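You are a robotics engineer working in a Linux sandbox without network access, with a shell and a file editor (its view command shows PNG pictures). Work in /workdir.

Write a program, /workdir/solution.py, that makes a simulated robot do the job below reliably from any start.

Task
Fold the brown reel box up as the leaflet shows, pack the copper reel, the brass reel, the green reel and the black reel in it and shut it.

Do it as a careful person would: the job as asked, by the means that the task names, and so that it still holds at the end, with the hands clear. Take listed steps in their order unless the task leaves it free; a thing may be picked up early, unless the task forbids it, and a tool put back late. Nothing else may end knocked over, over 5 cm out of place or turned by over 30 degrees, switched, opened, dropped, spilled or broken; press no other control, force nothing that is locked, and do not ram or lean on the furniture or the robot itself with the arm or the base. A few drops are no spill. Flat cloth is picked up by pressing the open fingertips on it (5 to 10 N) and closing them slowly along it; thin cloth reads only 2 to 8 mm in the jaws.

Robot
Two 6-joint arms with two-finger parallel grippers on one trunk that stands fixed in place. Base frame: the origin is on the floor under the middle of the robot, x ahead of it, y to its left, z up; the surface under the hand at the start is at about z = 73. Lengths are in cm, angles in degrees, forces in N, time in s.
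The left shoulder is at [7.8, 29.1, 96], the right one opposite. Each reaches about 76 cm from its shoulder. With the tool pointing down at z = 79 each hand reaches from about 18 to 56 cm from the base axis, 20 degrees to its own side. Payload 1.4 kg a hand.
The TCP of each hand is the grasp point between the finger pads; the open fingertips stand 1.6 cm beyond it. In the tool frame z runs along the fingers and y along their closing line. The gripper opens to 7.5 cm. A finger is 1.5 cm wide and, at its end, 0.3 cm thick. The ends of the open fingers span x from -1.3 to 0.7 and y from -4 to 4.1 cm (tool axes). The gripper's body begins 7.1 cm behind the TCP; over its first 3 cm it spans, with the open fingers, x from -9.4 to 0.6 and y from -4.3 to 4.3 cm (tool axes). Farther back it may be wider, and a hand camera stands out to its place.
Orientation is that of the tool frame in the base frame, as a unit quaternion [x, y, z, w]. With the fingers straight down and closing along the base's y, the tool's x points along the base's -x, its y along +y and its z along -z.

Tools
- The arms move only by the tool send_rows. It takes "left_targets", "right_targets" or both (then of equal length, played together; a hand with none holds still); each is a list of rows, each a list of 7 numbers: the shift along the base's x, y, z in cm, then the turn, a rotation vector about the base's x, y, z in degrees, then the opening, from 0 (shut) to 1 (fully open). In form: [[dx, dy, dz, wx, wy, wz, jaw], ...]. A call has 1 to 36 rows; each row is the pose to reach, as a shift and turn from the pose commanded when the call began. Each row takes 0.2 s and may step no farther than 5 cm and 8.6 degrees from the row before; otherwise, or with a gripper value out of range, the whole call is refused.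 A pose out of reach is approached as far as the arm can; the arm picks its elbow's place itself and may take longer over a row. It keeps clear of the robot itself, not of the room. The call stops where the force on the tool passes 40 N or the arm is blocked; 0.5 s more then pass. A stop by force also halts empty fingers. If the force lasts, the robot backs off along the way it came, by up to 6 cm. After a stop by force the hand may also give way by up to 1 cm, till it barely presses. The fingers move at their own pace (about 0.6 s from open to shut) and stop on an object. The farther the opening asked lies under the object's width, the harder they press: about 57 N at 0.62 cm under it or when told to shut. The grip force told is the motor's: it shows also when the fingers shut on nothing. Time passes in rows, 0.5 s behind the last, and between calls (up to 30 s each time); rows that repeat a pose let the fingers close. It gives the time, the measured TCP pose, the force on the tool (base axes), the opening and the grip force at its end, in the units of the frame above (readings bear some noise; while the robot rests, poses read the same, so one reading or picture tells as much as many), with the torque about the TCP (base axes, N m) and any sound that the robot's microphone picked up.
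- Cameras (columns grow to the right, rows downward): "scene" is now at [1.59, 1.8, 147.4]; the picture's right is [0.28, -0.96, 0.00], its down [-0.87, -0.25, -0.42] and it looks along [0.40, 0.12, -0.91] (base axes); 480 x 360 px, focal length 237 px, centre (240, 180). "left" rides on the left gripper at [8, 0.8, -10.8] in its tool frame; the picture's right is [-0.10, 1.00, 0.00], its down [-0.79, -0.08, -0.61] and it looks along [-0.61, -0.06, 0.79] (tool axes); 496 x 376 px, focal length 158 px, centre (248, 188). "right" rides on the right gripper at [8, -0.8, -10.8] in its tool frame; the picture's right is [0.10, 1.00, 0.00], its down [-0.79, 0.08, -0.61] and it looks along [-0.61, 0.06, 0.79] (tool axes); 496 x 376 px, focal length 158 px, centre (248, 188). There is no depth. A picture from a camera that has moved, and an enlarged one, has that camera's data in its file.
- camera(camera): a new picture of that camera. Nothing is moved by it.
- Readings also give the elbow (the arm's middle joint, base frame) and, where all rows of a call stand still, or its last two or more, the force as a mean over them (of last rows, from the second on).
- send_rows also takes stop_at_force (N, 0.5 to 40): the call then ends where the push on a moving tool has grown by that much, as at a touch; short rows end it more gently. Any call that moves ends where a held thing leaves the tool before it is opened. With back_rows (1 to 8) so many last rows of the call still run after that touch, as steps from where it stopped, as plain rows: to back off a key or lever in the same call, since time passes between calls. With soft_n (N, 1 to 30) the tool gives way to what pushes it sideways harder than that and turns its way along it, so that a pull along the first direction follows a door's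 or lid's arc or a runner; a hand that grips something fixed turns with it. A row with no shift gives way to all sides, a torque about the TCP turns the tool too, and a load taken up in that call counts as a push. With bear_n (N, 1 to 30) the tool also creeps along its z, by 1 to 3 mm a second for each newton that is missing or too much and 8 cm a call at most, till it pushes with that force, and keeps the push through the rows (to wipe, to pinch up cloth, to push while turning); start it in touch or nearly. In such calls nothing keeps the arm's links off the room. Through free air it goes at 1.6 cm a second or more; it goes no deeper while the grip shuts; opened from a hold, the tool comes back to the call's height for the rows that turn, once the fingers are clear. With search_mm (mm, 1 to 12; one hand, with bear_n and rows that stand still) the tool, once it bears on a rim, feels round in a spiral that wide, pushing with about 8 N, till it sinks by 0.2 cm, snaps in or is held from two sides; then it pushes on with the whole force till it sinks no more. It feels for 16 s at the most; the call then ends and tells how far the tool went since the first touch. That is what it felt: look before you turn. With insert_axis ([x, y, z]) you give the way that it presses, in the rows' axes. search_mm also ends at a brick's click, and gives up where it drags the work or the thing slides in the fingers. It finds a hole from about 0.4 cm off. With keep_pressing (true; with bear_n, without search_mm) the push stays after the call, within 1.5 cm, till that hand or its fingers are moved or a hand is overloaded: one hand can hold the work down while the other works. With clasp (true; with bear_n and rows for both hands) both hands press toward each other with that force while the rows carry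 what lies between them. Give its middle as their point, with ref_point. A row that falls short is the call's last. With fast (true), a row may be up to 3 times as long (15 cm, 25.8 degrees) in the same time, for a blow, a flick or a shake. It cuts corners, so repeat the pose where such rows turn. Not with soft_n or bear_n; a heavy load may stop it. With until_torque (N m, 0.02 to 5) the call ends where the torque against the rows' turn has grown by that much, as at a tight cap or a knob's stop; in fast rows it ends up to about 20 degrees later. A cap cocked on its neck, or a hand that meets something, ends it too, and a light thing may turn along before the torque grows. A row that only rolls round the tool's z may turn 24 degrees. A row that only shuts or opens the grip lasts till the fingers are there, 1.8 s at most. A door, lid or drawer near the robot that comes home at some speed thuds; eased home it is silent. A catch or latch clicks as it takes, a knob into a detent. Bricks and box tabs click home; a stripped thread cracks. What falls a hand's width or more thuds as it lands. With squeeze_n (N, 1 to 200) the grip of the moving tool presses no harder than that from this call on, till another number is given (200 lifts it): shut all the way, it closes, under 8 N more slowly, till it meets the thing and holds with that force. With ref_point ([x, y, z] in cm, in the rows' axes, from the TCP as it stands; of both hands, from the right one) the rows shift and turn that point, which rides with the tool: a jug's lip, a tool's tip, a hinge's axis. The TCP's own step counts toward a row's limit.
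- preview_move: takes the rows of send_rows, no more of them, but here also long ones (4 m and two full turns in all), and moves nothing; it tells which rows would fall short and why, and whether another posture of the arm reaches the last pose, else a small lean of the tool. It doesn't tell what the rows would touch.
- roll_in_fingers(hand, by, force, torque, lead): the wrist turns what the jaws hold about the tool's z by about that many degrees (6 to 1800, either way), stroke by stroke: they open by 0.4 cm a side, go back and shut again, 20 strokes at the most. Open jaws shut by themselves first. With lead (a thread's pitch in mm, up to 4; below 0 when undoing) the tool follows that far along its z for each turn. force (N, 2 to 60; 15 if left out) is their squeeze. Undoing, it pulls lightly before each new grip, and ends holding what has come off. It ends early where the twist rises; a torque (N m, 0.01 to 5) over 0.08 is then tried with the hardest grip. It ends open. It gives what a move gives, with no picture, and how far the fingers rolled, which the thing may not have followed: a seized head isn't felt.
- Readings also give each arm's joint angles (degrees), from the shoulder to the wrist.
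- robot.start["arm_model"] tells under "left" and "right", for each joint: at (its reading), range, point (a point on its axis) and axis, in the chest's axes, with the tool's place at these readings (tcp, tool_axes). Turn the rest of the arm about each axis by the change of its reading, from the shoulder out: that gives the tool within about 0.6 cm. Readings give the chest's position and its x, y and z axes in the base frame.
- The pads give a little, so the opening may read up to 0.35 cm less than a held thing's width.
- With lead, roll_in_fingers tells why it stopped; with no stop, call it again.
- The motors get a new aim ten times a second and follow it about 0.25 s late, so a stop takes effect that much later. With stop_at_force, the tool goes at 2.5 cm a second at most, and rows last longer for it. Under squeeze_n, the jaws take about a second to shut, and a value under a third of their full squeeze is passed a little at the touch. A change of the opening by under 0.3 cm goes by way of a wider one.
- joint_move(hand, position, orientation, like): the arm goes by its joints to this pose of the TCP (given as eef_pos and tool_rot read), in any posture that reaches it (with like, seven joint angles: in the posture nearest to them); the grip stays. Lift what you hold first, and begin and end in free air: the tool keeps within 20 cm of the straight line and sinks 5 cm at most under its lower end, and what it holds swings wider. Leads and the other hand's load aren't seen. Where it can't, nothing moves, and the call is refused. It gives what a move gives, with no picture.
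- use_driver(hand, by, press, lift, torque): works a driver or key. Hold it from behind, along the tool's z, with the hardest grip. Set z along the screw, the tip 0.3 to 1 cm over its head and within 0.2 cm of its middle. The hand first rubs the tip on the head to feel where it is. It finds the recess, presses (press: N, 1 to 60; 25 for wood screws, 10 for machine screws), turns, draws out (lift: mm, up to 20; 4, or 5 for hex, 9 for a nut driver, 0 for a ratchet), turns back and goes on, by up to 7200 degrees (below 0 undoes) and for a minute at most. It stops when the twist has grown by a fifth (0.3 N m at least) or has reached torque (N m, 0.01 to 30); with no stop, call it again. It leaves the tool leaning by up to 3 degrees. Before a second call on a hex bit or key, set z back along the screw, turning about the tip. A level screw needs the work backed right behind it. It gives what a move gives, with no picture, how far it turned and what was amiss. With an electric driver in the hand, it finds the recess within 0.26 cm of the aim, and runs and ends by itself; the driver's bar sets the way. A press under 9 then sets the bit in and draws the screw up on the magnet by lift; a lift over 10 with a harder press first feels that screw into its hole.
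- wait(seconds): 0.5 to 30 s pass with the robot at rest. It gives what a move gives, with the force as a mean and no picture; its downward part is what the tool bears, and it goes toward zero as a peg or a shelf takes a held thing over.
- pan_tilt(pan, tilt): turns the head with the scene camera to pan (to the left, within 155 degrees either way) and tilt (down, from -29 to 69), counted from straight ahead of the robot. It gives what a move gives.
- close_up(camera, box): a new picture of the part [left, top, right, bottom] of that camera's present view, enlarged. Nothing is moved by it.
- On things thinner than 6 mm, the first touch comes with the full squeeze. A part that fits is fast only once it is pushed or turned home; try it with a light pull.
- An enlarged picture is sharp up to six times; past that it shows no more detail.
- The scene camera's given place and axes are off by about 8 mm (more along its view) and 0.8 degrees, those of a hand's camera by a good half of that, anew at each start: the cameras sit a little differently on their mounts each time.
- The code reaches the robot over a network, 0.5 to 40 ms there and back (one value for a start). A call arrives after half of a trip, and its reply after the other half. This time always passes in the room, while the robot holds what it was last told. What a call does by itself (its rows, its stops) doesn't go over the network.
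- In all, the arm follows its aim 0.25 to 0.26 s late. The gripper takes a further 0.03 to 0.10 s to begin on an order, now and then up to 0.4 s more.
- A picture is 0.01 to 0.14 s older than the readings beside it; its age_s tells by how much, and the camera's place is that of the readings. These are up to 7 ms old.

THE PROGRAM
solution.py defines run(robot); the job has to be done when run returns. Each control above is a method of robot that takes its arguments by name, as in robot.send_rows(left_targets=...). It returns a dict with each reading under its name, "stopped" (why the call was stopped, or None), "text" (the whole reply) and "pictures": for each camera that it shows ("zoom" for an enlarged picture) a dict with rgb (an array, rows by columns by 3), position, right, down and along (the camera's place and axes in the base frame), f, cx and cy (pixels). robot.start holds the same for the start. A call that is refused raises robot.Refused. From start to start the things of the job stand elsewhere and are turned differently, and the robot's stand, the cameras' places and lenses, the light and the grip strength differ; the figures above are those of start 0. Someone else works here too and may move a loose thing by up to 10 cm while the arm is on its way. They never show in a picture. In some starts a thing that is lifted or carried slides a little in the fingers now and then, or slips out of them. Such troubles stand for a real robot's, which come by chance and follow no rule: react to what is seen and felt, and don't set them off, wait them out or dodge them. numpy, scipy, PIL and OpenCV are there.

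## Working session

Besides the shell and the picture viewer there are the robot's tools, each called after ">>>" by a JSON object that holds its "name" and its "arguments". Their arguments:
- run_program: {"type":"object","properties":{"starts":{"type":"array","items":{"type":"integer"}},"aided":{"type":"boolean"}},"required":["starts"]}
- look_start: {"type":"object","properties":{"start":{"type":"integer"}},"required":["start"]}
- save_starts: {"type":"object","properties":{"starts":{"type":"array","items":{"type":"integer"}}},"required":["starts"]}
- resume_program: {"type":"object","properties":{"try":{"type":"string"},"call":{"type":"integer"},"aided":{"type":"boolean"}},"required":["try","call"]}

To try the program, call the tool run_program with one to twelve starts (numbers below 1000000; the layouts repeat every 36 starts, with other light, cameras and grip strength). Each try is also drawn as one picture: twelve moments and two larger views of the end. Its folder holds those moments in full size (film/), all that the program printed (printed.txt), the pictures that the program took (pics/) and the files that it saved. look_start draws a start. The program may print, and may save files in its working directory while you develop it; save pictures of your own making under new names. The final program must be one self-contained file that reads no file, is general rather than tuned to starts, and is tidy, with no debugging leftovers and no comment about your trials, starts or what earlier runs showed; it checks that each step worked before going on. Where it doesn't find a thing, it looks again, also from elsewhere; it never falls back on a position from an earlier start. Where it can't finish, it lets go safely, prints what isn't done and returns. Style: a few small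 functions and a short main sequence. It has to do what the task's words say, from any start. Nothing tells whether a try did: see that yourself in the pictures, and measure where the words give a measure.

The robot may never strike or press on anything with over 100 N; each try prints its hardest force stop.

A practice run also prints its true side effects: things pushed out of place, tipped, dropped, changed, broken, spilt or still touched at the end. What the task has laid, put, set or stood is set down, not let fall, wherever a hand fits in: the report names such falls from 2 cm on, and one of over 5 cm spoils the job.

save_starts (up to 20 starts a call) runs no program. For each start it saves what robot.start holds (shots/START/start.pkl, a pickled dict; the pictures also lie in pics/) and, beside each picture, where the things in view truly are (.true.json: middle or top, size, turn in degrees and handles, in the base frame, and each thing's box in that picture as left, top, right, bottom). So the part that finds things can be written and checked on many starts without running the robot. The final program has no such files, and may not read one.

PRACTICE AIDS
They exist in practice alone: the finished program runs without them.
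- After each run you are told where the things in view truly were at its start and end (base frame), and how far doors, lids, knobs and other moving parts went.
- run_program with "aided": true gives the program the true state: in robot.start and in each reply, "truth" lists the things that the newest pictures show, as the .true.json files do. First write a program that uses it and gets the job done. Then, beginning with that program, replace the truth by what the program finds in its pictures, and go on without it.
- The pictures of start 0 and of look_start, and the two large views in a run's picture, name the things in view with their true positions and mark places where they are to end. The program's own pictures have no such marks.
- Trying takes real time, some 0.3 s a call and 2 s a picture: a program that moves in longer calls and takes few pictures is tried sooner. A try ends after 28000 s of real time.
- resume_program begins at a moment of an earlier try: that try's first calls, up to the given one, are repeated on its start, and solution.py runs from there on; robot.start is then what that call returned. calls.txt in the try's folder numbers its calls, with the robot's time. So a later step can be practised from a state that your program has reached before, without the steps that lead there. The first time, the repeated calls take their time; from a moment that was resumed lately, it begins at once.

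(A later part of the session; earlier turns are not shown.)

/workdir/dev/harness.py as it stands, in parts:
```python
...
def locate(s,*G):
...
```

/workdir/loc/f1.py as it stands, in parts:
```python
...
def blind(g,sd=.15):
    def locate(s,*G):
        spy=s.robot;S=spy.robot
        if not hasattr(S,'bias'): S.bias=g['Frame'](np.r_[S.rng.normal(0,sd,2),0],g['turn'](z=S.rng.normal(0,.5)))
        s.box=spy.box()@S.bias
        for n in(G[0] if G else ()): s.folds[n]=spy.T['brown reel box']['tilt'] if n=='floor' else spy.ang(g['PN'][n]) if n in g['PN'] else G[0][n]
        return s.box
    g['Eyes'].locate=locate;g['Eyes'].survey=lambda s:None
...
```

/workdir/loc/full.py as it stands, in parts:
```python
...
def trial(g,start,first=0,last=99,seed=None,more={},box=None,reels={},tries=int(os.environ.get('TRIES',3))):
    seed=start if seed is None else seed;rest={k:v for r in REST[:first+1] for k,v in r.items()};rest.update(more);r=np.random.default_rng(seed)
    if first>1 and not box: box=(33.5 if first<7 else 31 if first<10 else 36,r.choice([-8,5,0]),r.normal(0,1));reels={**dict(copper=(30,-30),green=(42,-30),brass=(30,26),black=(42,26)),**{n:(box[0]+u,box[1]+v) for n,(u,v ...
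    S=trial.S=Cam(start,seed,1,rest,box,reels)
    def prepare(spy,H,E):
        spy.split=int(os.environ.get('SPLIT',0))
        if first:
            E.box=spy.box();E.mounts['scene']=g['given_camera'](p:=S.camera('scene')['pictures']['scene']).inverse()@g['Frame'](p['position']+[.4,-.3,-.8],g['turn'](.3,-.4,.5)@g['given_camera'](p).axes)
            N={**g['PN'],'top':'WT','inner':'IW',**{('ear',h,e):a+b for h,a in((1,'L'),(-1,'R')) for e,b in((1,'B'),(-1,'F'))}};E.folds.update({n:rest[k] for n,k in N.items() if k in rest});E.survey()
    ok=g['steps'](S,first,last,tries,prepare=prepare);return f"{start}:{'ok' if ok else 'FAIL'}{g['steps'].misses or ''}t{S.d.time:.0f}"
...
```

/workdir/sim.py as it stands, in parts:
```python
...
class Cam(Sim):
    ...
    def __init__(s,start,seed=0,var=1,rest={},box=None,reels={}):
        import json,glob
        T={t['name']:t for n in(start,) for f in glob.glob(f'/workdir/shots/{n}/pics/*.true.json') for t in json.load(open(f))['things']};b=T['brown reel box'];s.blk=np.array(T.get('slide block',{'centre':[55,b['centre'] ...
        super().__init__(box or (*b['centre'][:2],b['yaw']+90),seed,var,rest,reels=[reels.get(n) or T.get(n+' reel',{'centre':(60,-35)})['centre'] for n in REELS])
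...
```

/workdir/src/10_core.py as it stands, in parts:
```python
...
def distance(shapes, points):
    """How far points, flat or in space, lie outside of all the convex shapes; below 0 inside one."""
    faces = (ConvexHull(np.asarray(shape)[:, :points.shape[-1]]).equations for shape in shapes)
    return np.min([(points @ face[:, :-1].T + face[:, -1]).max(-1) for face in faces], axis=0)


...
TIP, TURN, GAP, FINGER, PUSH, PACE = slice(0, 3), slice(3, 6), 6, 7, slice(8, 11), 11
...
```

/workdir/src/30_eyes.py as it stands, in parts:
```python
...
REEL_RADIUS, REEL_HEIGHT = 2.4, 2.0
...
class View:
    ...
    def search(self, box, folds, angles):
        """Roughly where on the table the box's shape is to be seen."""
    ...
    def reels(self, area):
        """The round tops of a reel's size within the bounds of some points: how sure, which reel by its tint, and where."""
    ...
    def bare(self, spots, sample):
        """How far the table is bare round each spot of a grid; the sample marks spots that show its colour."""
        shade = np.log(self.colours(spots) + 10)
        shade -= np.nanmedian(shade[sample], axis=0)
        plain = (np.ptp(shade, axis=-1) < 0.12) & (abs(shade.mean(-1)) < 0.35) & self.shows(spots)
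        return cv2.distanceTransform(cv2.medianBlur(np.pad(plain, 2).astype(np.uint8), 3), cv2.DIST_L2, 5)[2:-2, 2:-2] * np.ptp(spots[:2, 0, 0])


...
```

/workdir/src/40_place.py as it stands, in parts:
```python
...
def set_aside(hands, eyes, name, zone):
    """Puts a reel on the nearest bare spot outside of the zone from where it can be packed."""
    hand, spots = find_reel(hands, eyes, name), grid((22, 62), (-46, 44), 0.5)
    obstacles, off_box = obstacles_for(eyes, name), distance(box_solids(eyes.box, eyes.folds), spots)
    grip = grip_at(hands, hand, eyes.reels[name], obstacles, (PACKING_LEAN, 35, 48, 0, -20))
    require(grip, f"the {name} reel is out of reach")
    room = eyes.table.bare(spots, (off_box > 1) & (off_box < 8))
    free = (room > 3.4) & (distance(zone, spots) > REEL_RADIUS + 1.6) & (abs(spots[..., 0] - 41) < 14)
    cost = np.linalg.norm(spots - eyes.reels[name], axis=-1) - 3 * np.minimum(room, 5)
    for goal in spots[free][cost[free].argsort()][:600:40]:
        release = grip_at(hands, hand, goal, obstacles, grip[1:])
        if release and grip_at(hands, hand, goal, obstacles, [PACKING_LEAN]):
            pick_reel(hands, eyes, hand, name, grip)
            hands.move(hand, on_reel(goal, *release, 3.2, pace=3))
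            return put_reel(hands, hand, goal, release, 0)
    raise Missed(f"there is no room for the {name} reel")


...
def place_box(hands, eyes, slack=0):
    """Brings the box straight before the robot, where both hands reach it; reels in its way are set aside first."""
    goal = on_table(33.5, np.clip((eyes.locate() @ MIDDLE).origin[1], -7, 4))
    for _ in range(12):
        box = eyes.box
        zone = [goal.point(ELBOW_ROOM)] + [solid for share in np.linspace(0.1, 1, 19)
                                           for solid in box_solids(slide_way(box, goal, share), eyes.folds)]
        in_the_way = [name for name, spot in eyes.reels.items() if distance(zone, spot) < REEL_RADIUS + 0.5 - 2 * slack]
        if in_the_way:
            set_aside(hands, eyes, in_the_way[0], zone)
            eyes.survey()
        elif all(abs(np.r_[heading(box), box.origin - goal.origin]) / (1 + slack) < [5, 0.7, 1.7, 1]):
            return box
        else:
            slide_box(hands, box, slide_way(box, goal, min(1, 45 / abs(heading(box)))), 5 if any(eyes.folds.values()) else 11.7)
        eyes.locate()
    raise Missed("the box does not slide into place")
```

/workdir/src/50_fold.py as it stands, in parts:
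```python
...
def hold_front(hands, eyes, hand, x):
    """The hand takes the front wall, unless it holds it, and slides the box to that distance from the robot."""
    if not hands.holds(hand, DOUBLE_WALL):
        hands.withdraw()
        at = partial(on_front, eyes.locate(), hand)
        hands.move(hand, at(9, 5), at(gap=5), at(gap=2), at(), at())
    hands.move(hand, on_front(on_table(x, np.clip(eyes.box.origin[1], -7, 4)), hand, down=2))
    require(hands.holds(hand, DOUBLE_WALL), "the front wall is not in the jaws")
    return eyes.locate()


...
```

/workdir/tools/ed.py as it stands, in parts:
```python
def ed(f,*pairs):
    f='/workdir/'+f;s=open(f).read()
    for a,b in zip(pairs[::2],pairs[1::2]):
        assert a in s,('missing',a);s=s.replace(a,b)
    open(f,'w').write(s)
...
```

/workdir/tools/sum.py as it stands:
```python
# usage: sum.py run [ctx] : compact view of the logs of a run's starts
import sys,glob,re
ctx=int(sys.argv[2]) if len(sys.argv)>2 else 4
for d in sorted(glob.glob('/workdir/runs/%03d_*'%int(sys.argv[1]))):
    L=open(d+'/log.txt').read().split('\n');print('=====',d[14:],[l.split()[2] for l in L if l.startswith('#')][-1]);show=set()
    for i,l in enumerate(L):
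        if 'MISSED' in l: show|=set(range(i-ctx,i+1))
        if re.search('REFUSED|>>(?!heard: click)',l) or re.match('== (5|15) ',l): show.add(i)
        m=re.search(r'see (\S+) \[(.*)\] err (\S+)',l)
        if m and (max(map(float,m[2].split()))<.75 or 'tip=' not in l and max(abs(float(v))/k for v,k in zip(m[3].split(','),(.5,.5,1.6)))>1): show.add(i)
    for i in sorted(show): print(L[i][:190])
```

```bash
cd /workdir; cat > loc/f2.py <<'E'
import sys;sys.path.insert(0,'/workdir/loc');from f1 import *
BOXES=eval(sys.argv[1])
def whole(g,seed):
    blind(g);L=[];g['log']=lambda *t:L.append(' '.join(map(str,t)));g['place_box']=lambda H,E,s=0:E.locate();g['STEPS'][10:14]=[('',lambda *a:0)]*4
    box=BOXES[seed];t=trial(g,0,1,15,seed,box=box,reels=dict(copper=(30,-35),green=(42,-35),brass=(30,36),black=(42,36)),tries=1);open(f'/tmp/w{seed}.log','w').write('\n'.join(L))
    return f'\n{box} {t} '+'; '.join(dict.fromkeys(' '.join([l.split()[1]]+re.findall(r'!!ik.*?\] [\d./]+|GAP(?:-|0)\S+',l)) for l in L if re.search(r'!!ik.*?/(0.[3-9]|[1-9])|GAP(-|0.[0-5])',l)))
if __name__=='__main__': mc(whole,n=len(BOXES))
E
python3 loc/f2.py "[(32.5,-9,-7),(34.8,-9,-7),(32.5,6,-7),(34.8,6,7)]"; for i in 0 1 2; do grep -B5 MISSED /tmp/w$i.log | cut -c1-210; done
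```

```text
[] 
(32.5, -9, -7) 0:FAIL['6:the flap is not in the jaws']t171 roll_ear GAP-0.1,r_cam,plate 
(34.8, -9, -7) 0:FAIL['5:stopped: the force passed it']t138 tip_tray !!ik l [31, 79, 27, 86, 73, 36] 10/0.4; withdraw !!ik l [31, 71, 27, 86, 73, 29] 10/0.8; withdraw !!ik l [32, 61, 27, 86, 88, 23] 24/6.0; withdraw !!ik l [30, 62, 27, 86, 75, 23] 10/0.9 
(32.5, 6, -7) 0:FAIL['6:the flap is not in the jaws']t171  
(34.8, 6, 7) 0:FAIL['6:the flap is not in the jaws']t172 
#53 hold_front t=151 box(31.9,-7.3,0.2;-2/1) |r e0.6,-0.1,-0.1 F7 w1.01/57 
#54 raise_back t=157 box(30.8,-7.1,0.2;1/1) BW=90 LID=24 FL=-2 LW=11 |l e0.6,0.4,-0.4 F11 w-0.05 LW:l_finn=2 BW:RB=2 LW:l_tipn=3 LW:l_tipp=4 BW:LB=2
#55 raise_back(w) t=159 BW:LB=2 BW:RB=2 LW:l_tipp=4
#56 raise_back t=160 BW=43 LID=7 FL=-0 LW=-0 |l F7 w-0.05 BW:LB=2 BW:RB=2 LW:l_tipp=3
#57 grip_panel t=165 |l F8 w-0.05 
!!! MISSED raise the back wall and fold the flap the flap is not in the jaws
#39 roll_ear t=121 RS=83 RB=90 |r F3 w3.00 B:l_tipp=18 RB:r_tipp=21 RB:r_tipn=22 GAP1.3,l_m5,r_body
#40 withdraw t=126 |l F4 w7.50 |r F7 w7.50 B:l_tipp=16 GAP1.4,l_m5,r_body
== 5 (call 40) LS=84 LF=74 LB=89 RS=84 RF=71 RB=89
#41 tip_tray t=130 RB=89 |l F3 w0.37/57 |r F5 w-0.05 LS:l_tipp=57 LS:l_tipn=57
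#42 tip_tray t=132 box(36.8,-10.0,4.7;0/40) LS=81 LB=89 BW=37 LID=4 |l e-0.7,-0.4,0.5 F4 w0.37/57 >>stopped: the force passed its limit !!ik l [31, 79, 27, 86, 73, 36] 10/0.4 LS:l_tipp=57 LS:l_tipn=58
!!! MISSED fold the front wall over the ears stopped: the force passed its limit
#53 hold_front t=152 box(30.6,3.8,0.1;0/1) |r e-0.3,-0.4,-0.4 F8 w1.00/57 
#54 raise_back t=157 box(29.2,3.9,0.2;4/1) LB=90 BW=90 LID=22 LW=7 |l e0.4,0.1,-0.3 F9 w-0.05 LW:l_finn=3 FW:r_finp=6 BW:LB=2 LW:l_tipn=3 LW:l_tipp=4 BW:RB=2
#55 raise_back(w) t=159 BW:LB=2 BW:RB=2 LW:l_tipp=3
#56 raise_back t=161 box(30.0,3.7,0.2;1/1) LB=88 BW=44 LID=5 LW=-0 |l F9 w-0.05 BW:LB=2 BW:RB=2 LW:l_tipp=3
#57 grip_panel t=166 |l F6 w-0.05 
!!! MISSED raise the back wall and fold the flap the flap is not in the jaws
```

```bash
cd /workdir; PYTHONPATH=tools python3 - <<'E'
from ed import *
ed('loc/f1.py',"for n in(G[0] if G else ()):","for n in[*(G[0] if G else ()),*[n for n in('back','lid','flap') if s.folds[n]]]:")
ed('src/40_place.py',", -7, 4)",", -4.5, 4)","/ (1 + slack) <","/ (1 + slack / 2) <",
"""    room = eyes.table.bare(spots, (off_box > 1) & (off_box < 8))
    free = (room > 3.4) & (distance(zone, spots) > REEL_RADIUS + 1.6) & (abs(spots[..., 0] - 41) < 14)
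    cost = np.linalg.norm(spots - eyes.reels[name], axis=-1) - 3 * np.minimum(room, 5)
""","""    room = np.minimum(eyes.table.bare(spots, (off_box > 1) & (off_box < 8)), distance(zone, spots)) - REEL_RADIUS
    free = (room > 0.8) & (abs(spots[..., 0] - 41) < 14)
    cost = np.linalg.norm(spots - eyes.reels[name], axis=-1) - 8 * np.minimum(room, 2.5)
""")
ed('src/50_fold.py',", -7, 4)",", -4.5, 4)")
ed('sim.py',"[55,b['centre'][1]-36]","[55,max(b['centre'][1]-36,-48)]")
ed('loc/full.py',"[-8,5,0]","[-6,5,0]")
E
python3 loc/f2.py "[(32.5,-7,-7),(34.5,-7,-7),(32.5,6,-7),(34.5,6,7),(32.5,-7,7),(34.5,-7,7),(32.5,6,7),(34.5,6,-7)]"; python3 tools/mk2.py all;  (python3 loc/full.py 0:36 0 15 > /tmp/first.txt 2>&1 &)
```

```text
[] 
(32.5, -7, -7) 0:okt264 roll_ear GAP-0.1,r_cam,plate 
(34.5, -7, -7) 0:okt264 tip_tray !!ik l [31, 79, 27, 86, 74, 24] 7/0.6; lift_front !!ik l [31, 79, 27, 86, 74, 24] 7/0.6 
(32.5, 6, -7) 0:okt265  
(34.5, 6, 7) 0:okt265  
(32.5, -7, 7) 0:FAIL['7:stopped: the force passed it']t185 roll_ear GAP-0.4,l_cam,plate; roll_ear GAP0.2,l_cam,plate 
(34.5, -7, 7) 0:okt265  
(32.5, 6, 7) 0:okt265 roll_ear GAP-1.0,l_cam,plate; roll_ear GAP-0.3,l_cam,plate 
(34.5, 6, -7) 0:okt265 
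```

>>> {"name": "run_program", "arguments": {"starts": [9,12,20,29], "aided": true}}

```text
start 9: the program ran to its end; ended at 487 s after 240 calls; force stops 1, the hardest at 40 N; side effects: none; picture: runs/049_start9/film.png
truly, at the start (base frame, cm): brown reel box middle [43.2, 2.5, 73.1], turned -65.0 degrees; copper reel middle [32.5, -26.4, 74.0], turned -74.0 degrees; brown reel box inside top [43.4, 2.5, 73.3], turned -65.0 degrees; brass reel middle [33.9, 27.1, 74.0], turned -16.0 degrees; green reel middle [52.4, -17.7, 74.0], turned 27.0 degrees; black reel middle [69.5, 23.3, 74.0], turned -130.0 degrees; brown reel box left side middle [38.3, 13.1, 73.1], turned to 0.0 degrees (shut 90.0, open 0.0); brown reel box left front ear middle [29.9, 9.2, 73.1], turned to -0.0 degrees (shut 90.0, open 0.0); brown reel box left back ear middle [46.7, 16.9, 73.1], turned to 0.0 degrees (shut 90.0, open 0.0); brown reel box inner wall middle [29.6, -3.8, 73.1], turned to -0.0 degrees (shut 90.0, open 0.0); brown reel box wall top middle [32.2, -2.6, 73.1], turned to -0.0 degrees (shut 90.0, open 0.0); brown reel box right front ear middle [39.7, -12.0, 73.1], turned to -0.0 degrees (shut 90.0, open 0.0); brown reel box front wall middle [34.8, -1.4, 73.1], turned to -0.0 degrees (shut 90.0, open 0.0); brown reel box back wall middle [51.6, 6.3, 73.1], turned to -0.0 degrees (shut 90.0, open 0.0); brown reel box left lid wing middle [55.4, 19.7, 73.1], turned to 0.0 degrees (shut 90.0, open 0.0); brown reel box right side middle [48.1, -8.2, 73.1], turned to 0.0 degrees (shut 90.0, open 0.0)
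truly, at the end (base frame, cm): black reel middle [34.4, -3.5, 74.3], turned -33.0 degrees; brown reel box wall top middle [37.0, -7.7, 78.3], turned to 79.9 degrees (shut 90.0, open 0.0); brown reel box front wall middle [37.0, -8.0, 75.7], turned to 89.5 degrees (shut 90.0, open 0.0); brown reel box inner wall middle [37.0, -7.3, 75.9], turned to 99.2 degrees (shut 90.0, open 0.0); brown reel box lid flap middle [36.9, -6.8, 75.5], turned to 84.4 degrees (shut 90.0, open 0.0); brown reel box back wall middle [35.3, 5.3, 75.7], turned to 87.7 degrees (shut 90.0, open 0.0); brown reel box left side middle [27.1, -2.6, 75.7], turned to 89.7 degrees (shut 90.0, open 0.0); brown reel box left lid wing middle [27.5, -2.0, 76.0], turned to 89.8 degrees (shut 90.0, open 0.0); brown reel box lid middle [36.1, -0.7, 77.9], turned to 95.4 degrees (shut 90.0, open 0.0); slide block middle [58.0, -33.5, 73.8], turned 0.0 degrees; wire guide middle [43.5, -57.5, 74.8], turned -90.0 degrees; brown reel box right side middle [45.3, -0.2, 75.7], turned to 89.7 degrees (shut 90.0, open 0.0); clamp bar middle [36.5, -62.0, 73.6], turned 0.0 degrees; wire guide middle [43.5, -63.0, 74.8], turned -90.0 degrees
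truly, parts that move: brown reel box left side turns from 90 (shut) to 0 (open) degrees: 0 at the start, 0 to 143.6 on the way, 89.7 at the end; brown reel box left front ear turns from 90 (shut) to 0 (open) degrees: -0 at the start, -20.2 to 141.5 on the way, 89.6 at the end; brown reel box left back ear turns from 90 (shut) to 0 (open) degrees: 0 at the start, -20.1 to 149.5 on the way, 89.5 at the end; brown reel box inner wall turns from 90 (shut) to 0 (open) degrees: -0 at the start, -0 to 110.3 on the way, 99.2 at the end; brown reel box wall top turns from 90 (shut) to 0 (open) degrees: -0 at the start, -0 to 84.6 on the way, 79.9 at the end; brown reel box right front ear turns from 90 (shut) to 0 (open) degrees: -0 at the start, -25.4 to 142 on the way, 89.6 at the end; brown reel box front wall turns from 90 (shut) to 0 (open) degrees: -0 at the start, -0 to 90.3 on the way, 89.5 at the end; brown reel box back wall turns from 90 (shut) to 0 (open) degrees: -0 at the start, -0.7 to 90.5 on the way, 87.7 at the end
True ['2:the side does not stand', '4:stopped in row 25 (left hand']

start 12: the program ran to its end; ended at 73 s after 55 calls; force stops 0; side effects: none; picture: runs/049_start12/film.png
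truly, at the start (base frame, cm): brown reel box middle [43.1, 6.1, 73.1], turned 70.0 degrees; copper reel middle [41.2, -28.1, 74.0], turned 94.0 degrees; brown reel box inside top [42.9, 6.1, 73.3], turned 70.0 degrees; brass reel middle [37.8, 29.2, 74.0], turned 169.0 degrees; green reel middle [43.8, -15.9, 74.0], turned 38.0 degrees; black reel middle [53.9, 24.6, 74.0], turned 78.0 degrees; brown reel box right lid wing middle [29.5, 22.2, 73.1], turned to 0.0 degrees (shut 90.0, open 0.0); brown reel box right back ear middle [38.4, 20.2, 73.1], turned to 0.0 degrees (shut 90.0, open 0.0); brown reel box left back ear middle [30.5, -1.8, 73.1], turned to 0.0 degrees (shut 90.0, open 0.0); brown reel box left side middle [39.1, -5.0, 73.1], turned to 0.0 degrees (shut 90.0, open 0.0); brown reel box lid middle [26.2, 12.1, 73.1], turned to -0.0 degrees (shut 90.0, open 0.0); brown reel box back wall middle [34.4, 9.2, 73.1], turned to -0.0 degrees (shut 90.0, open 0.0); brown reel box right side middle [47.1, 17.1, 73.1], turned to -0.0 degrees (shut 90.0, open 0.0); brown reel box left lid wing middle [22.4, 2.3, 73.1], turned to 0.0 degrees (shut 90.0, open 0.0); brown reel box left front ear middle [47.8, -8.1, 73.1], turned to -0.0 degrees (shut 90.0, open 0.0); brown reel box lid flap middle [18.5, 14.9, 73.1], turned to -0.0 degrees (shut 90.0, open 0.0)
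truly, at the end (base frame, cm): brown reel box middle [43.1, 6.1, 73.1], turned 70.0 degrees; copper reel middle [41.2, -28.1, 74.0], turned 94.0 degrees; brown reel box inside top [42.9, 6.1, 73.3], turned 70.0 degrees; brass reel middle [51.1, 30.7, 74.0], turned 154.0 degrees; green reel middle [48.6, -23.0, 74.0], turned 38.0 degrees; black reel middle [53.9, 24.6, 74.0], turned 78.0 degrees; brown reel box right lid wing middle [29.5, 22.2, 73.1], turned to 0.0 degrees (shut 90.0, open 0.0); brown reel box right back ear middle [38.4, 20.2, 73.1], turned to 0.0 degrees (shut 90.0, open 0.0); brown reel box lid middle [26.2, 12.1, 73.1], turned to -0.0 degrees (shut 90.0, open 0.0); brown reel box lid flap middle [18.5, 14.9, 73.1], turned to -0.0 degrees (shut 90.0, open 0.0); brown reel box back wall middle [34.4, 9.2, 73.1], turned to -0.0 degrees (shut 90.0, open 0.0); brown reel box right side middle [47.1, 17.1, 73.1], turned to -0.0 degrees (shut 90.0, open 0.0); brown reel box left side middle [39.1, -5.0, 73.1], turned to 0.0 degrees (shut 90.0, open 0.0); brown reel box left back ear middle [30.5, -1.8, 73.1], turned to 0.0 degrees (shut 90.0, open 0.0); brown reel box left lid wing middle [22.4, 2.3, 73.1], turned to 0.0 degrees (shut 90.0, open 0.0); slide block middle [58.0, -33.5, 73.8], turned 0.0 degrees
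truly, parts that move: brown reel box right lid wing turns from 90 (shut) to 0 (open) degrees: 0 at the start, 0 to 0 on the way, 0 at the end; brown reel box right back ear turns from 90 (shut) to 0 (open) degrees: 0 at the start, 0 to 0 on the way, 0 at the end; brown reel box left back ear turns from 90 (shut) to 0 (open) degrees: 0 at the start, 0 to 0 on the way, 0 at the end; brown reel box left side turns from 90 (shut) to 0 (open) degrees: 0 at the start, 0 to 0 on the way, 0 at the end; brown reel box lid turns from 90 (shut) to 0 (open) degrees: -0 at the start, -0 to -0 on the way, -0 at the end; brown reel box back wall turns from 90 (shut) to 0 (open) degrees: -0 at the start, -0 to -0 on the way, -0 at the end; brown reel box right side turns from 90 (shut) to 0 (open) degrees: -0 at the start, -0 to -0 on the way, -0 at the end; brown reel box left lid wing turns from 90 (shut) to 0 (open) degrees: 0 at the start, 0 to 0 on the way, 0 at the end
False ['1:there is no room for the bla', '1:there is no room for the bla']

start 20: the program ran to its end; ended at 374 s after 197 calls; force stops 0; side effects: none; picture: runs/049_start20/film.png
truly, at the start (base frame, cm): brown reel box middle [37.8, -14.6, 73.1], turned -115.0 degrees; copper reel middle [30.2, -41.1, 74.0], turned -97.0 degrees; brown reel box inside top [37.9, -14.6, 73.3], turned -115.0 degrees; brass reel middle [26.6, 11.9, 74.0], turned 171.0 degrees; green reel middle [36.5, -33.5, 74.0], turned -28.0 degrees; black reel middle [51.1, 7.6, 74.0], turned 12.0 degrees; brown reel box left front ear middle [34.4, 0.0, 73.1], turned to -0.0 degrees (shut 90.0, open 0.0); brown reel box inner wall middle [24.2, -8.1, 73.1], turned to -0.0 degrees (shut 90.0, open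 0.0); brown reel box wall top middle [26.8, -9.4, 73.1], turned to -0.0 degrees (shut 90.0, open 0.0); brown reel box front wall middle [29.4, -10.6, 73.1], turned to -0.0 degrees (shut 90.0, open 0.0); brown reel box right side middle [32.7, -25.2, 73.1], turned to 0.0 degrees (shut 90.0, open 0.0); brown reel box right back ear middle [41.0, -29.1, 73.1], turned to 0.0 degrees (shut 90.0, open 0.0); brown reel box left side middle [42.8, -4.0, 73.1], turned to 0.0 degrees (shut 90.0, open 0.0); brown reel box right front ear middle [24.4, -21.2, 73.1], turned to -0.0 degrees (shut 90.0, open 0.0); brown reel box back wall middle [46.1, -18.5, 73.1], turned to -0.0 degrees (shut 90.0, open 0.0); brown reel box right lid wing middle [49.7, -32.0, 73.1], turned to 0.0 degrees (shut 90.0, open 0.0)
truly, at the end (base frame, cm): brown reel box middle [35.8, -3.3, 73.1], turned -90.0 degrees; copper reel middle [30.2, -41.1, 74.0], turned -97.0 degrees; brown reel box inside top [35.9, -3.3, 73.3], turned -90.0 degrees; brass reel middle [32.9, 16.9, 74.0], turned -128.0 degrees; green reel middle [36.5, -33.5, 74.0], turned -28.0 degrees; black reel middle [53.2, 13.4, 74.0], turned 21.0 degrees; brown reel box right side middle [35.8, -12.5, 75.7], turned to 88.4 degrees (shut 90.0, open 0.0); brown reel box right lid wing middle [49.6, -11.9, 82.4], turned to 92.0 degrees (shut 90.0, open 0.0); brown reel box right back ear middle [42.2, -9.7, 75.8], turned to 88.5 degrees (shut 90.0, open 0.0); brown reel box wall top middle [29.4, -3.3, 78.4], turned to 69.7 degrees (shut 90.0, open 0.0); brown reel box left side middle [35.7, 5.9, 75.7], turned to 89.7 degrees (shut 90.0, open 0.0); brown reel box inner wall middle [29.8, -3.3, 76.0], turned to 108.7 degrees (shut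 90.0, open 0.0); brown reel box front wall middle [29.1, -3.3, 75.7], turned to 89.8 degrees (shut 90.0, open 0.0); brown reel box left front ear middle [29.4, 2.9, 75.7], turned to 89.6 degrees (shut 90.0, open 0.0); slide block middle [48.0, -48.5, 73.8], turned 0.0 degrees; brown reel box left lid wing middle [49.5, 5.5, 82.4], turned to 87.9 degrees (shut 90.0, open 0.0)
truly, parts that move: brown reel box left front ear turns from 90 (shut) to 0 (open) degrees: -0 at the start, -24.7 to 141.1 on the way, 89.6 at the end; brown reel box inner wall turns from 90 (shut) to 0 (open) degrees: -0 at the start, -0 to 110 on the way, 108.7 at the end; brown reel box wall top turns from 90 (shut) to 0 (open) degrees: -0 at the start, -0 to 74 on the way, 69.7 at the end; brown reel box front wall turns from 90 (shut) to 0 (open) degrees: -0 at the start, -0 to 90.4 on the way, 89.8 at the end; brown reel box right side turns from 90 (shut) to 0 (open) degrees: 0 at the start, 0 to 141.1 on the way, 88.4 at the end; brown reel box right back ear turns from 90 (shut) to 0 (open) degrees: 0 at the start, -13.5 to 152 on the way, 88.5 at the end; brown reel box left side turns from 90 (shut) to 0 (open) degrees: 0 at the start, 0 to 145.2 on the way, 89.7 at the end; brown reel box right front ear turns from 90 (shut) to 0 (open) degrees: -0 at the start, -13.5 to 137.3 on the way, 89.6 at the end
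False ['1:the side does not stand', '10:the reel is not in the jaws', '10:the reel is not in the jaws']

start 29: the program ran to its end; ended at 304 s after 166 calls; force stops 0; side effects: none; picture: runs/049_start29/film.png
truly, at the start (base frame, cm): brown reel box middle [30.9, -12.8, 73.1], turned -82.0 degrees; copper reel middle [21.6, -33.0, 74.0], turned -81.0 degrees; brown reel box inside top [31.1, -12.7, 73.3], turned -82.0 degrees; brass reel middle [51.9, 12.5, 74.0], turned 102.0 degrees; green reel middle [42.2, -32.8, 74.0], turned 31.0 degrees; black reel middle [43.2, 13.9, 74.0], turned -96.0 degrees; brown reel box left side middle [29.3, -1.1, 73.1], turned to 0.0 degrees (shut 90.0, open 0.0); brown reel box left front ear middle [20.2, -2.4, 73.1], turned to -0.0 degrees (shut 90.0, open 0.0); brown reel box left back ear middle [38.4, 0.1, 73.1], turned to 0.0 degrees (shut 90.0, open 0.0); brown reel box front wall middle [21.8, -14.0, 73.1], turned to -0.0 degrees (shut 90.0, open 0.0); brown reel box right side middle [32.5, -24.4, 73.1], turned to 0.0 degrees (shut 90.0, open 0.0); brown reel box back wall middle [40.1, -11.5, 73.1], turned to -0.0 degrees (shut 90.0, open 0.0); brown reel box wall top middle [18.9, -14.4, 73.1], turned to -0.0 degrees (shut 90.0, open 0.0); brown reel box right front ear middle [23.3, -25.6, 73.1], turned to -0.0 degrees (shut 90.0, open 0.0); brown reel box left lid wing middle [47.6, 0.2, 73.1], turned to 0.0 degrees (shut 90.0, open 0.0); brown reel box inner wall middle [16.1, -14.8, 73.1], turned to -0.0 degrees (shut 90.0, open 0.0)
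truly, at the end (base frame, cm): brown reel box middle [26.0, -20.4, 73.2], turned -112.0 degrees; copper reel middle [21.6, -33.0, 74.0], turned -81.0 degrees; brown reel box inside top [26.1, -20.5, 73.4], turned -112.0 degrees; brass reel middle [27.5, -27.5, 74.5], turned 103.0 degrees; black reel middle [36.4, 17.4, 74.0], turned -100.0 degrees; brown reel box right back ear middle [29.6, -29.1, 76.2], turned to 83.0 degrees (shut 90.0, open 0.0); brown reel box right side middle [22.4, -29.2, 75.8], turned to 82.6 degrees (shut 90.0, open 0.0); brown reel box back wall middle [34.5, -23.8, 73.7], turned to 6.3 degrees (shut 90.0, open 0.0); brown reel box right front ear middle [16.9, -23.9, 76.0], turned to 75.7 degrees (shut 90.0, open 0.0); brown reel box right lid wing middle [38.8, -37.0, 75.3], turned to 0.1 degrees (shut 90.0, open 0.0); brown reel box left back ear middle [34.5, -16.0, 76.7], turned to 88.8 degrees (shut 90.0, open 0.0); brown reel box lid middle [42.4, -27.0, 75.2], turned to 4.1 degrees (shut 90.0, open 0.0); brown reel box left side middle [29.6, -11.1, 75.7], turned to 71.3 degrees (shut 90.0, open 0.0); brown reel box left front ear middle [22.1, -11.0, 76.5], turned to 75.1 degrees (shut 90.0, open 0.0); brown reel box front wall middle [17.4, -17.0, 73.1], turned to 0.9 degrees (shut 90.0, open 0.0); brown reel box lid flap middle [49.9, -30.1, 76.8], turned to 0.0 degrees (shut 90.0, open 0.0)
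truly, parts that move: brown reel box left side turns from 90 (shut) to 0 (open) degrees: 0 at the start, 0 to 144.4 on the way, 71.3 at the end; brown reel box left front ear turns from 90 (shut) to 0 (open) degrees: -0 at the start, -22.4 to 136 on the way, 75.1 at the end; brown reel box left back ear turns from 90 (shut) to 0 (open) degrees: 0 at the start, -22.3 to 153.2 on the way, 88.8 at the end; brown reel box front wall turns from 90 (shut) to 0 (open) degrees: -0 at the start, -0 to 1.7 on the way, 0.9 at the end; brown reel box right side turns from 90 (shut) to 0 (open) degrees: 0 at the start, 0 to 142.8 on the way, 82.6 at the end; brown reel box back wall turns from 90 (shut) to 0 (open) degrees: -0 at the start, -2.5 to 7.6 on the way, 6.3 at the end; brown reel box wall top turns from 90 (shut) to 0 (open) degrees: -0 at the start, -0 to 0.1 on the way, 0.1 at the end; brown reel box right front ear turns from 90 (shut) to 0 (open) degrees: -0 at the start, -18.1 to 139.5 on the way, 75.7 at the end
False ['1:the side does not stand', '5:the black reel is not to be ', '5:the box is not to be seen as']
```

```bash
cd /workdir; cat /tmp/first.txt | sed 's/!ik//g'; echo; python3 tools/sum.py 49
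```

```text
0:FAIL['11:the brass reel is not to be ', '11:the brass reel is not to be ', '11:the brass reel is not to be ']t334!cam!r_cam,plate-0.1 | 1:okt360 | 2:okt381 | 3:FAIL['1:the box does not slide into ', '1:the box does not slide into ', '1:the box does not slide into ']t185 | 4:FAIL['11:stopped: the force passed it', '11:the brass reel is not to be ', '11:the brass reel is not to be ']t321!stop!cam | 5:ok['11:the reel has slipped']t398!cam | 6:okt372!cam | 7:okt377!cam | 8:okt391!cam | 9:okt381!cam | 10:okt383 | 11:okt360!cam | 12:ok['12:the reel is not to be seen i', '12:the green reel is out of rea']t434!cam!r_cam,plate0.2 | 13:ok['12:the reel is not to be seen i']t376!cam | 14:okt382 | 15:ok['12:the reel is not to be seen i']t406!cam!l_cam,plate0.1 | 16:okt366 | 17:ok['12:the reel is not to be seen i']t369!cam | 18:FAIL['13:the reel has slipped', '13:the black reel is not to be ', '13:the black reel is not to be ']t369 | 19:okt377!l_cam,plate0.6 | 20:okt397!cam | 21:okt390 | 22:ok['7:the wing does not stand']t391!cam | 23:okt362 | 24:okt363 | 25:okt384 | 26:ok['2:stopped: the force passed it', '13:the reel has slipped']t383!stop!cam | 27:ok['1:stopped: the force passed it', '2:stopped: the force passed it']t393!stop!l_cam,plate0.8 | 28:okt375!l_cam,plate0.6 | 29:okt406!r_cam,plate0.4 | 30:okt361 | 31:okt372!cam | 32:okt373 | 33:okt400!cam | 34:okt396!cam!l_cam,plate0.8 | 35:ok['8:the wing does not stand']t402 | 
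===== 049_start12 t=73
   reels co(41.2,-28.1,0.0):0.2 br(51.1,30.7,0.0):0.3 gr(48.6,-23.0,0.0):0.0 bl(53.9,24.6,0.0):0.2
   see place_box [0.91] err 0.2,-0.2,0.4
#49 withdraw t=63 |l e-0.4,0.1,-0.1 F1 w7.49 |r F2 w7.48 
   reels co(41.2,-28.1,0.0):0.2 br(51.1,30.7,0.0):0.3 gr(48.6,-23.0,0.0):0.0 bl(53.9,24.6,0.0):0.2
!!! MISSED fold the left side up there is no room for the black reel
#51 withdraw t=67 |l F1 w7.49 |r F3 w7.48 
   see place_box [0.91] err 0.2,-0.2,0.4
#53 withdraw t=69 |l F4 w7.49 |r F3 w7.48 
   reels co(41.2,-28.1,0.0):0.2 br(51.1,30.7,0.0):0.3 gr(48.6,-23.0,0.0):0.0 bl(53.9,24.6,0.0):0.2
!!! MISSED fold the left side up there is no room for the black reel
===== 049_start20 t=374
#61 raise_side(w) t=97 
#62 raise_side t=99 LS=13 |l e-0.4,0.4,0.1 F1 w0.01 
#63 withdraw t=102 |l F2 w7.50 |r e-0.6,-0.3,0.1 F1 w7.50 
   see fold_side [1. 1. 1.] err -0.0,-0.1,-0.5 LS=18/13
!!! MISSED fold the left side up the side does not stand
#108 roll_ear t=213 |r e-0.7,-2.3,0.4 F1 w5.00 >>right hand out of reach, : row 23 (row 23: the arm would meet the robot's body; short by 0.7 cm and 0.0 degrees) !!ik r [30, 9, 137, 46, 60, 
#115 roll_ear t=230 RB=64 |r e4.3,1.5,0.1 F2 w0.20/57 >>right hand out of reach, : row 10 (row 10: the arm would meet the other arm; short by 0.5 cm and 8.0 degrees) 
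#118 roll_ear t=239 RS=81 RB=91 |r e-0.7,-0.3,-3.0 F2 w3.01 >>right hand out of reach, : row 8 (row 8: the arm would meet the other arm; short by 2.2 cm and 7.0 degrees) 
   REFUSED joint_move anchor it found no way there; nothing moved
   REFUSED joint_move anchor it found no way there; nothing moved
== 5 (call 119) LS=83 LF=77 LB=89 RS=79 RF=75 RB=89
   see pack_reel [0.94] err 0.2,-0.0,0.0 BW=39/41 FL=54/48
#181 pick_reel t=360 |r F2 w7.19 
#183 pick_reel t=361 |r e-0.1,0.2,0.8 F1 w7.19 >>right hand out of reach, : row 1 (row 1: the arm would meet the robot's body; short by 1.8 cm and 0.0 degrees) 
   REFUSED joint_move anchor it found no way there; nothing moved
!!! MISSED pack the copper reel the reel is not in the jaws
   see pack_reel [0.94] err 0.2,-0.0,0.0 BW=39/41 FL=55/48
#189 pick_reel t=369 |r F1 w7.20 
#191 pick_reel t=370 |r e-0.4,0.2,1.0 F1 w7.20 >>right hand out of reach, : row 1 (row 1: the arm would meet the robot's body; short by 2.0 cm and 0.0 degrees) 
   REFUSED joint_move anchor it found no way there; nothing moved
!!! MISSED pack the copper reel the reel is not in the jaws
===== 049_start29 t=304
#60 raise_side(w) t=92 box(33.6,-5.2,0.0;2/0) 
#61 raise_side t=94 LS=15 |l e-0.5,0.3,-0.2 F2 w0.00 
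#62 withdraw t=98 |l e-0.2,0.4,-0.1 F2 w7.48 |r F1 w7.49 
   see fold_side [1. 1. 1.] err -0.1,-0.0,0.5 LS=17/15
!!! MISSED fold the left side up the side does not stand
#94 roll_ear t=168 LS=80 |l e-0.9,2.5,0.1 F1 w5.02 >>left hand out of reach, : row 22 (row 22: the arm would meet the robot's body; short by 0.4 cm and 0.0 degrees) 
#96 roll_ear t=172 box(33.6,-4.8,0.0;3/0) LS=87 LF=136 |l e-0.0,-0.5,0.2 F3 w0.22/60 >>left hand out of reach, : row 17 (row 17: the arm would meet the robot's body; short by 0.2 cm and 4.0 
   REFUSED joint_move anchor it found no way there; nothing moved
#99 roll_ear t=176 LS=80 LF=128 |l e2.2,0.9,-4.2 F1 w1.03 >>left hand out of reach, : row 1 (row 1: the arm would meet the robot's body; short by 0.6 cm and 1.0 degrees) 
#119 withdraw t=237 |l e1.4,-31.5,-17.6 F13 w0.02 |r e11.0,19.6,-10.8 F1 w2.98 >>left hand out of reach, : row 2 (row 2: the arm would meet the other arm; short by 1.3 cm and 2.0 degrees) 
== 5 (call 121) LS=70 LF=75 LB=89 RS=82 RF=76 RB=87
#125 find_reel t=244 |l F2 w7.49 |r F1 w7.47 
#128 find_reel t=246 |l F3 w7.49 |r F2 w7.47 
#131 find_reel t=247 |l F5 w7.49 |r F3 w7.47 
#134 find_reel t=249 |l F4 w7.49 |r F4 w7.47 
!!! MISSED fold the front wall over the ears the black reel is not to be seen
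#159 put_reel t=297 RS=83 RB=83 |r F1 w5.45 
#161 withdraw t=301 |l F1 w7.36 |r F3 w7.44 
   reels co(21.6,-33.0,0.0):0.2 br(27.5,-27.5,0.5):0.1 gr(42.3,-33.1,0.0):? bl(36.4,17.4,0.0):0.2
   see place_box [0.09 0.5 ] err 2.1,11.3,-8.5
!!! MISSED fold the front wall over the ears the box is not to be seen as it should be
===== 049_start9 t=486
   see place_box [0.06 0.74] err -0.2,-0.1,0.1
#51 raise_side(w) t=92 
#52 raise_side t=94 |r F3 w0.00 
#53 withdraw t=97 |l F2 w7.47 |r F3 w7.48 
   see fold_side [0.88 0.89 0.9 ] err -0.2,-0.0,-0.1 LS=84/83 RS=3/4
!!! MISSED fold the right side up the side does not stand
   see place_box [0.91] err -0.2,0.1,-0.6 LS=85/83 RS=85/84
#83 fold_ears t=172 |l e-0.5,0.2,0.2 F19 w0.01 
   see fold_ears [0.92] err -0.2,0.2,-0.9 RS=83/84
#85 roll_ear t=178 box(33.9,4.2,0.0;-4/0) RF=37 FW=1 |r e0.3,-0.1,0.4 F2 w0.22/58 >>stopped in row 25 (left hand): the force on the tool passed its limit at 40 N  
!!! MISSED fold the right ears in stopped in row 25 (left hand): the force on the tool passed its limit at 40 N (the readings are from after the stop); the commanded pose is now the measured
== 5 (call 103) LS=82 LF=77 LB=87 RS=82 RF=78 RB=90 FW=1
== 15 (call 240) LS=90 LF=90 LB=90 RS=89 RF=90 RB=90 FW=90 BW=88 WT=80 IW=99 LID=94 LW=91 FL=84 RW=87
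```

```bash
cd /workdir; R=runs/049_start20; sed -n '181,183p' $R/calls.txt | cut -c1-300; cat $R/pics/182_right.json | tr -d ' \n' | cut -c1-400; echo; sed -n '/== 1/,/== 2/p' $R/log.txt | grep -v "reels\|withdraw" | cut -c1-150 | tail -32; sed -n '/== 5/,/== 6/p' $R/log.txt | cut -c1-170
```

```text
181 360.1 s send_rows
182 360.1 s camera
183 360.9 s send_rows

#55 start_side t=82 |l F4 w4.34 
#56 start_side t=84 |l F3 w7.38 
   see fold_side [1.] err -0.0,-0.1,0.3 LS=5/2
#59 raise_side t=88 |l F3 w0.01 |r e-0.8,-0.3,-0.2 F15 w0.00 
#60 raise_side t=91 box(33.6,-4.7,0.0;2/0) |l e-0.4,7.5,-2.0 F20 w0.01 
#61 raise_side(w) t=97 
#62 raise_side t=99 LS=13 |l e-0.4,0.4,0.1 F1 w0.01 
   see fold_side [1. 1. 1.] err -0.0,-0.1,-0.5 LS=18/13
!!! MISSED fold the left side up the side does not stand
   see place_box [1.] err -0.0,-0.1,-0.5 LS=16/13
#67 start_side t=109 box(33.6,-4.3,0.0;1/0) |l e-0.4,0.0,0.1 F22 w5.87/15 |r e-0.5,-0.3,0.1 F1 w7.50 
#68 start_side t=112 box(33.6,-4.7,0.0;2/0) LS=40 |l e-0.4,0.3,0.1 F21 w4.82/2 
#69 start_side t=113 LS=31 |l e-0.3,0.8,0.5 F2 w4.39/4 
#70 start_side t=114 box(33.7,-5.0,0.0;2/0) LS=18 |l F2 w7.44 
   see fold_side [1.] err -0.0,-0.1,-0.3 LS=18/18
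#73 raise_side t=119 |l F4 w0.00 |r e-0.6,-0.1,-0.2 F14 w0.02 
#74 raise_side t=122 LS=141 LF=-11 LB=-11 |l e0.1,0.5,0.4 F15 w0.00 
#75 raise_side(w) t=128 LS=145 LF=-25 LB=-25 
#76 raise_side t=130 LS=84 LF=-10 LB=-10 |l F2 w0.00 
   see fold_side [1.   1.   0.74] err 0.0,-0.1,-0.2 LS=84/84
== 2 (call 78) LS=84 LF=-10 LB=-10
== 10 (call 177) LS=90 LF=90 LB=89 RS=88 RF=90 RB=88 BW=41 FW=90 WT=70 IW=109 LW=163 LID=4 FL=48 RW=92
   see pack_reel [0.94] err 0.2,-0.0,0.0 BW=39/41 FL=54/48
#181 pick_reel t=360 |r F2 w7.19 
#183 pick_reel t=361 |r e-0.1,0.2,0.8 F1 w7.19 >>right hand out of reach, : row 1 (row 1: the arm would meet the robot's body; short by 1.8 cm and 0.0
   REFUSED joint_move anchor it found no way there; nothing moved
!!! MISSED pack the copper reel the reel is not in the jaws
   see pack_reel [0.94] err 0.2,-0.0,0.0 BW=39/41 FL=55/48
#189 pick_reel t=369 |r F1 w7.20 
#191 pick_reel t=370 |r e-0.4,0.2,1.0 F1 w7.20 >>right hand out of reach, : row 1 (row 1: the arm would meet the robot's body; short by 2.0 cm and 0.0
   REFUSED joint_move anchor it found no way there; nothing moved
!!! MISSED pack the copper reel the reel is not in the jaws
== 5 (call 119) LS=83 LF=77 LB=89 RS=79 RF=75 RB=89
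   see place_box [1.] err -0.1,-0.1,-0.2 LS=83/83 RS=81/79
#121 tip_tray t=249 |l F3 w0.20/57 |r F2 w0.02 
#122 tip_tray t=251 box(35.9,-5.4,4.7;0/44) BW=44 |l F3 w0.20/57 
   see fold_front [0.95 0.5  0.46] err -1.8,-0.0,0.1 BW=44/44 LS=81/82 RS=82/79 tip=44
#124 lift_front t=254 |r e0.2,-0.3,-0.6 F2 w0.02 
#125 lift_front t=258 box(34.2,-5.4,0.1;2/0) RS=75 LS=89 RF=86 LF=89 FW=78 WT=6 IW=5 BW=18 LW=2 |l F12 w0.22/57 |r e0.6,-0.4,-0.3 F1 w0.02 
   see fold_front [1.   0.58 0.8 ] err 0.2,-0.3,-0.0 FW=77/78 BW=16/18 LS=84/89
#127 roll_front t=262 RS=89 RF=90 FW=90 WT=74 IW=107 |r e-0.1,-0.6,-0.1 F12 w0.89/57 
#128 roll_front t=263 box(34.6,-5.4,0.1;1/0) LS=90 |l F3 w0.22/57 
#129 roll_front t=265 |l F2 w2.51 
   see fold_front [0.82] err 0.2,0.1,-0.4 BW=17/18
#132 press_front t=267 box(35.5,-5.1,0.0;-1/0) |r F4 w0.92/11 
#133 press_front t=270 |l e-0.2,0.7,-0.4 F16 w0.00 
#134 press_front t=271 |l e-0.3,0.7,-0.7 F28 w0.00 
#135 press_front t=272 |r F6 w0.82/57 
#136 press_front t=274 |l F2 w0.00 
== 6 (call 136) LS=90 LF=90 LB=89 RS=89 RF=90 RB=88 BW=18 FW=90 WT=74 IW=107 LW=2cat: runs/049_start20/pics/182_right.json: No such file or directory
```

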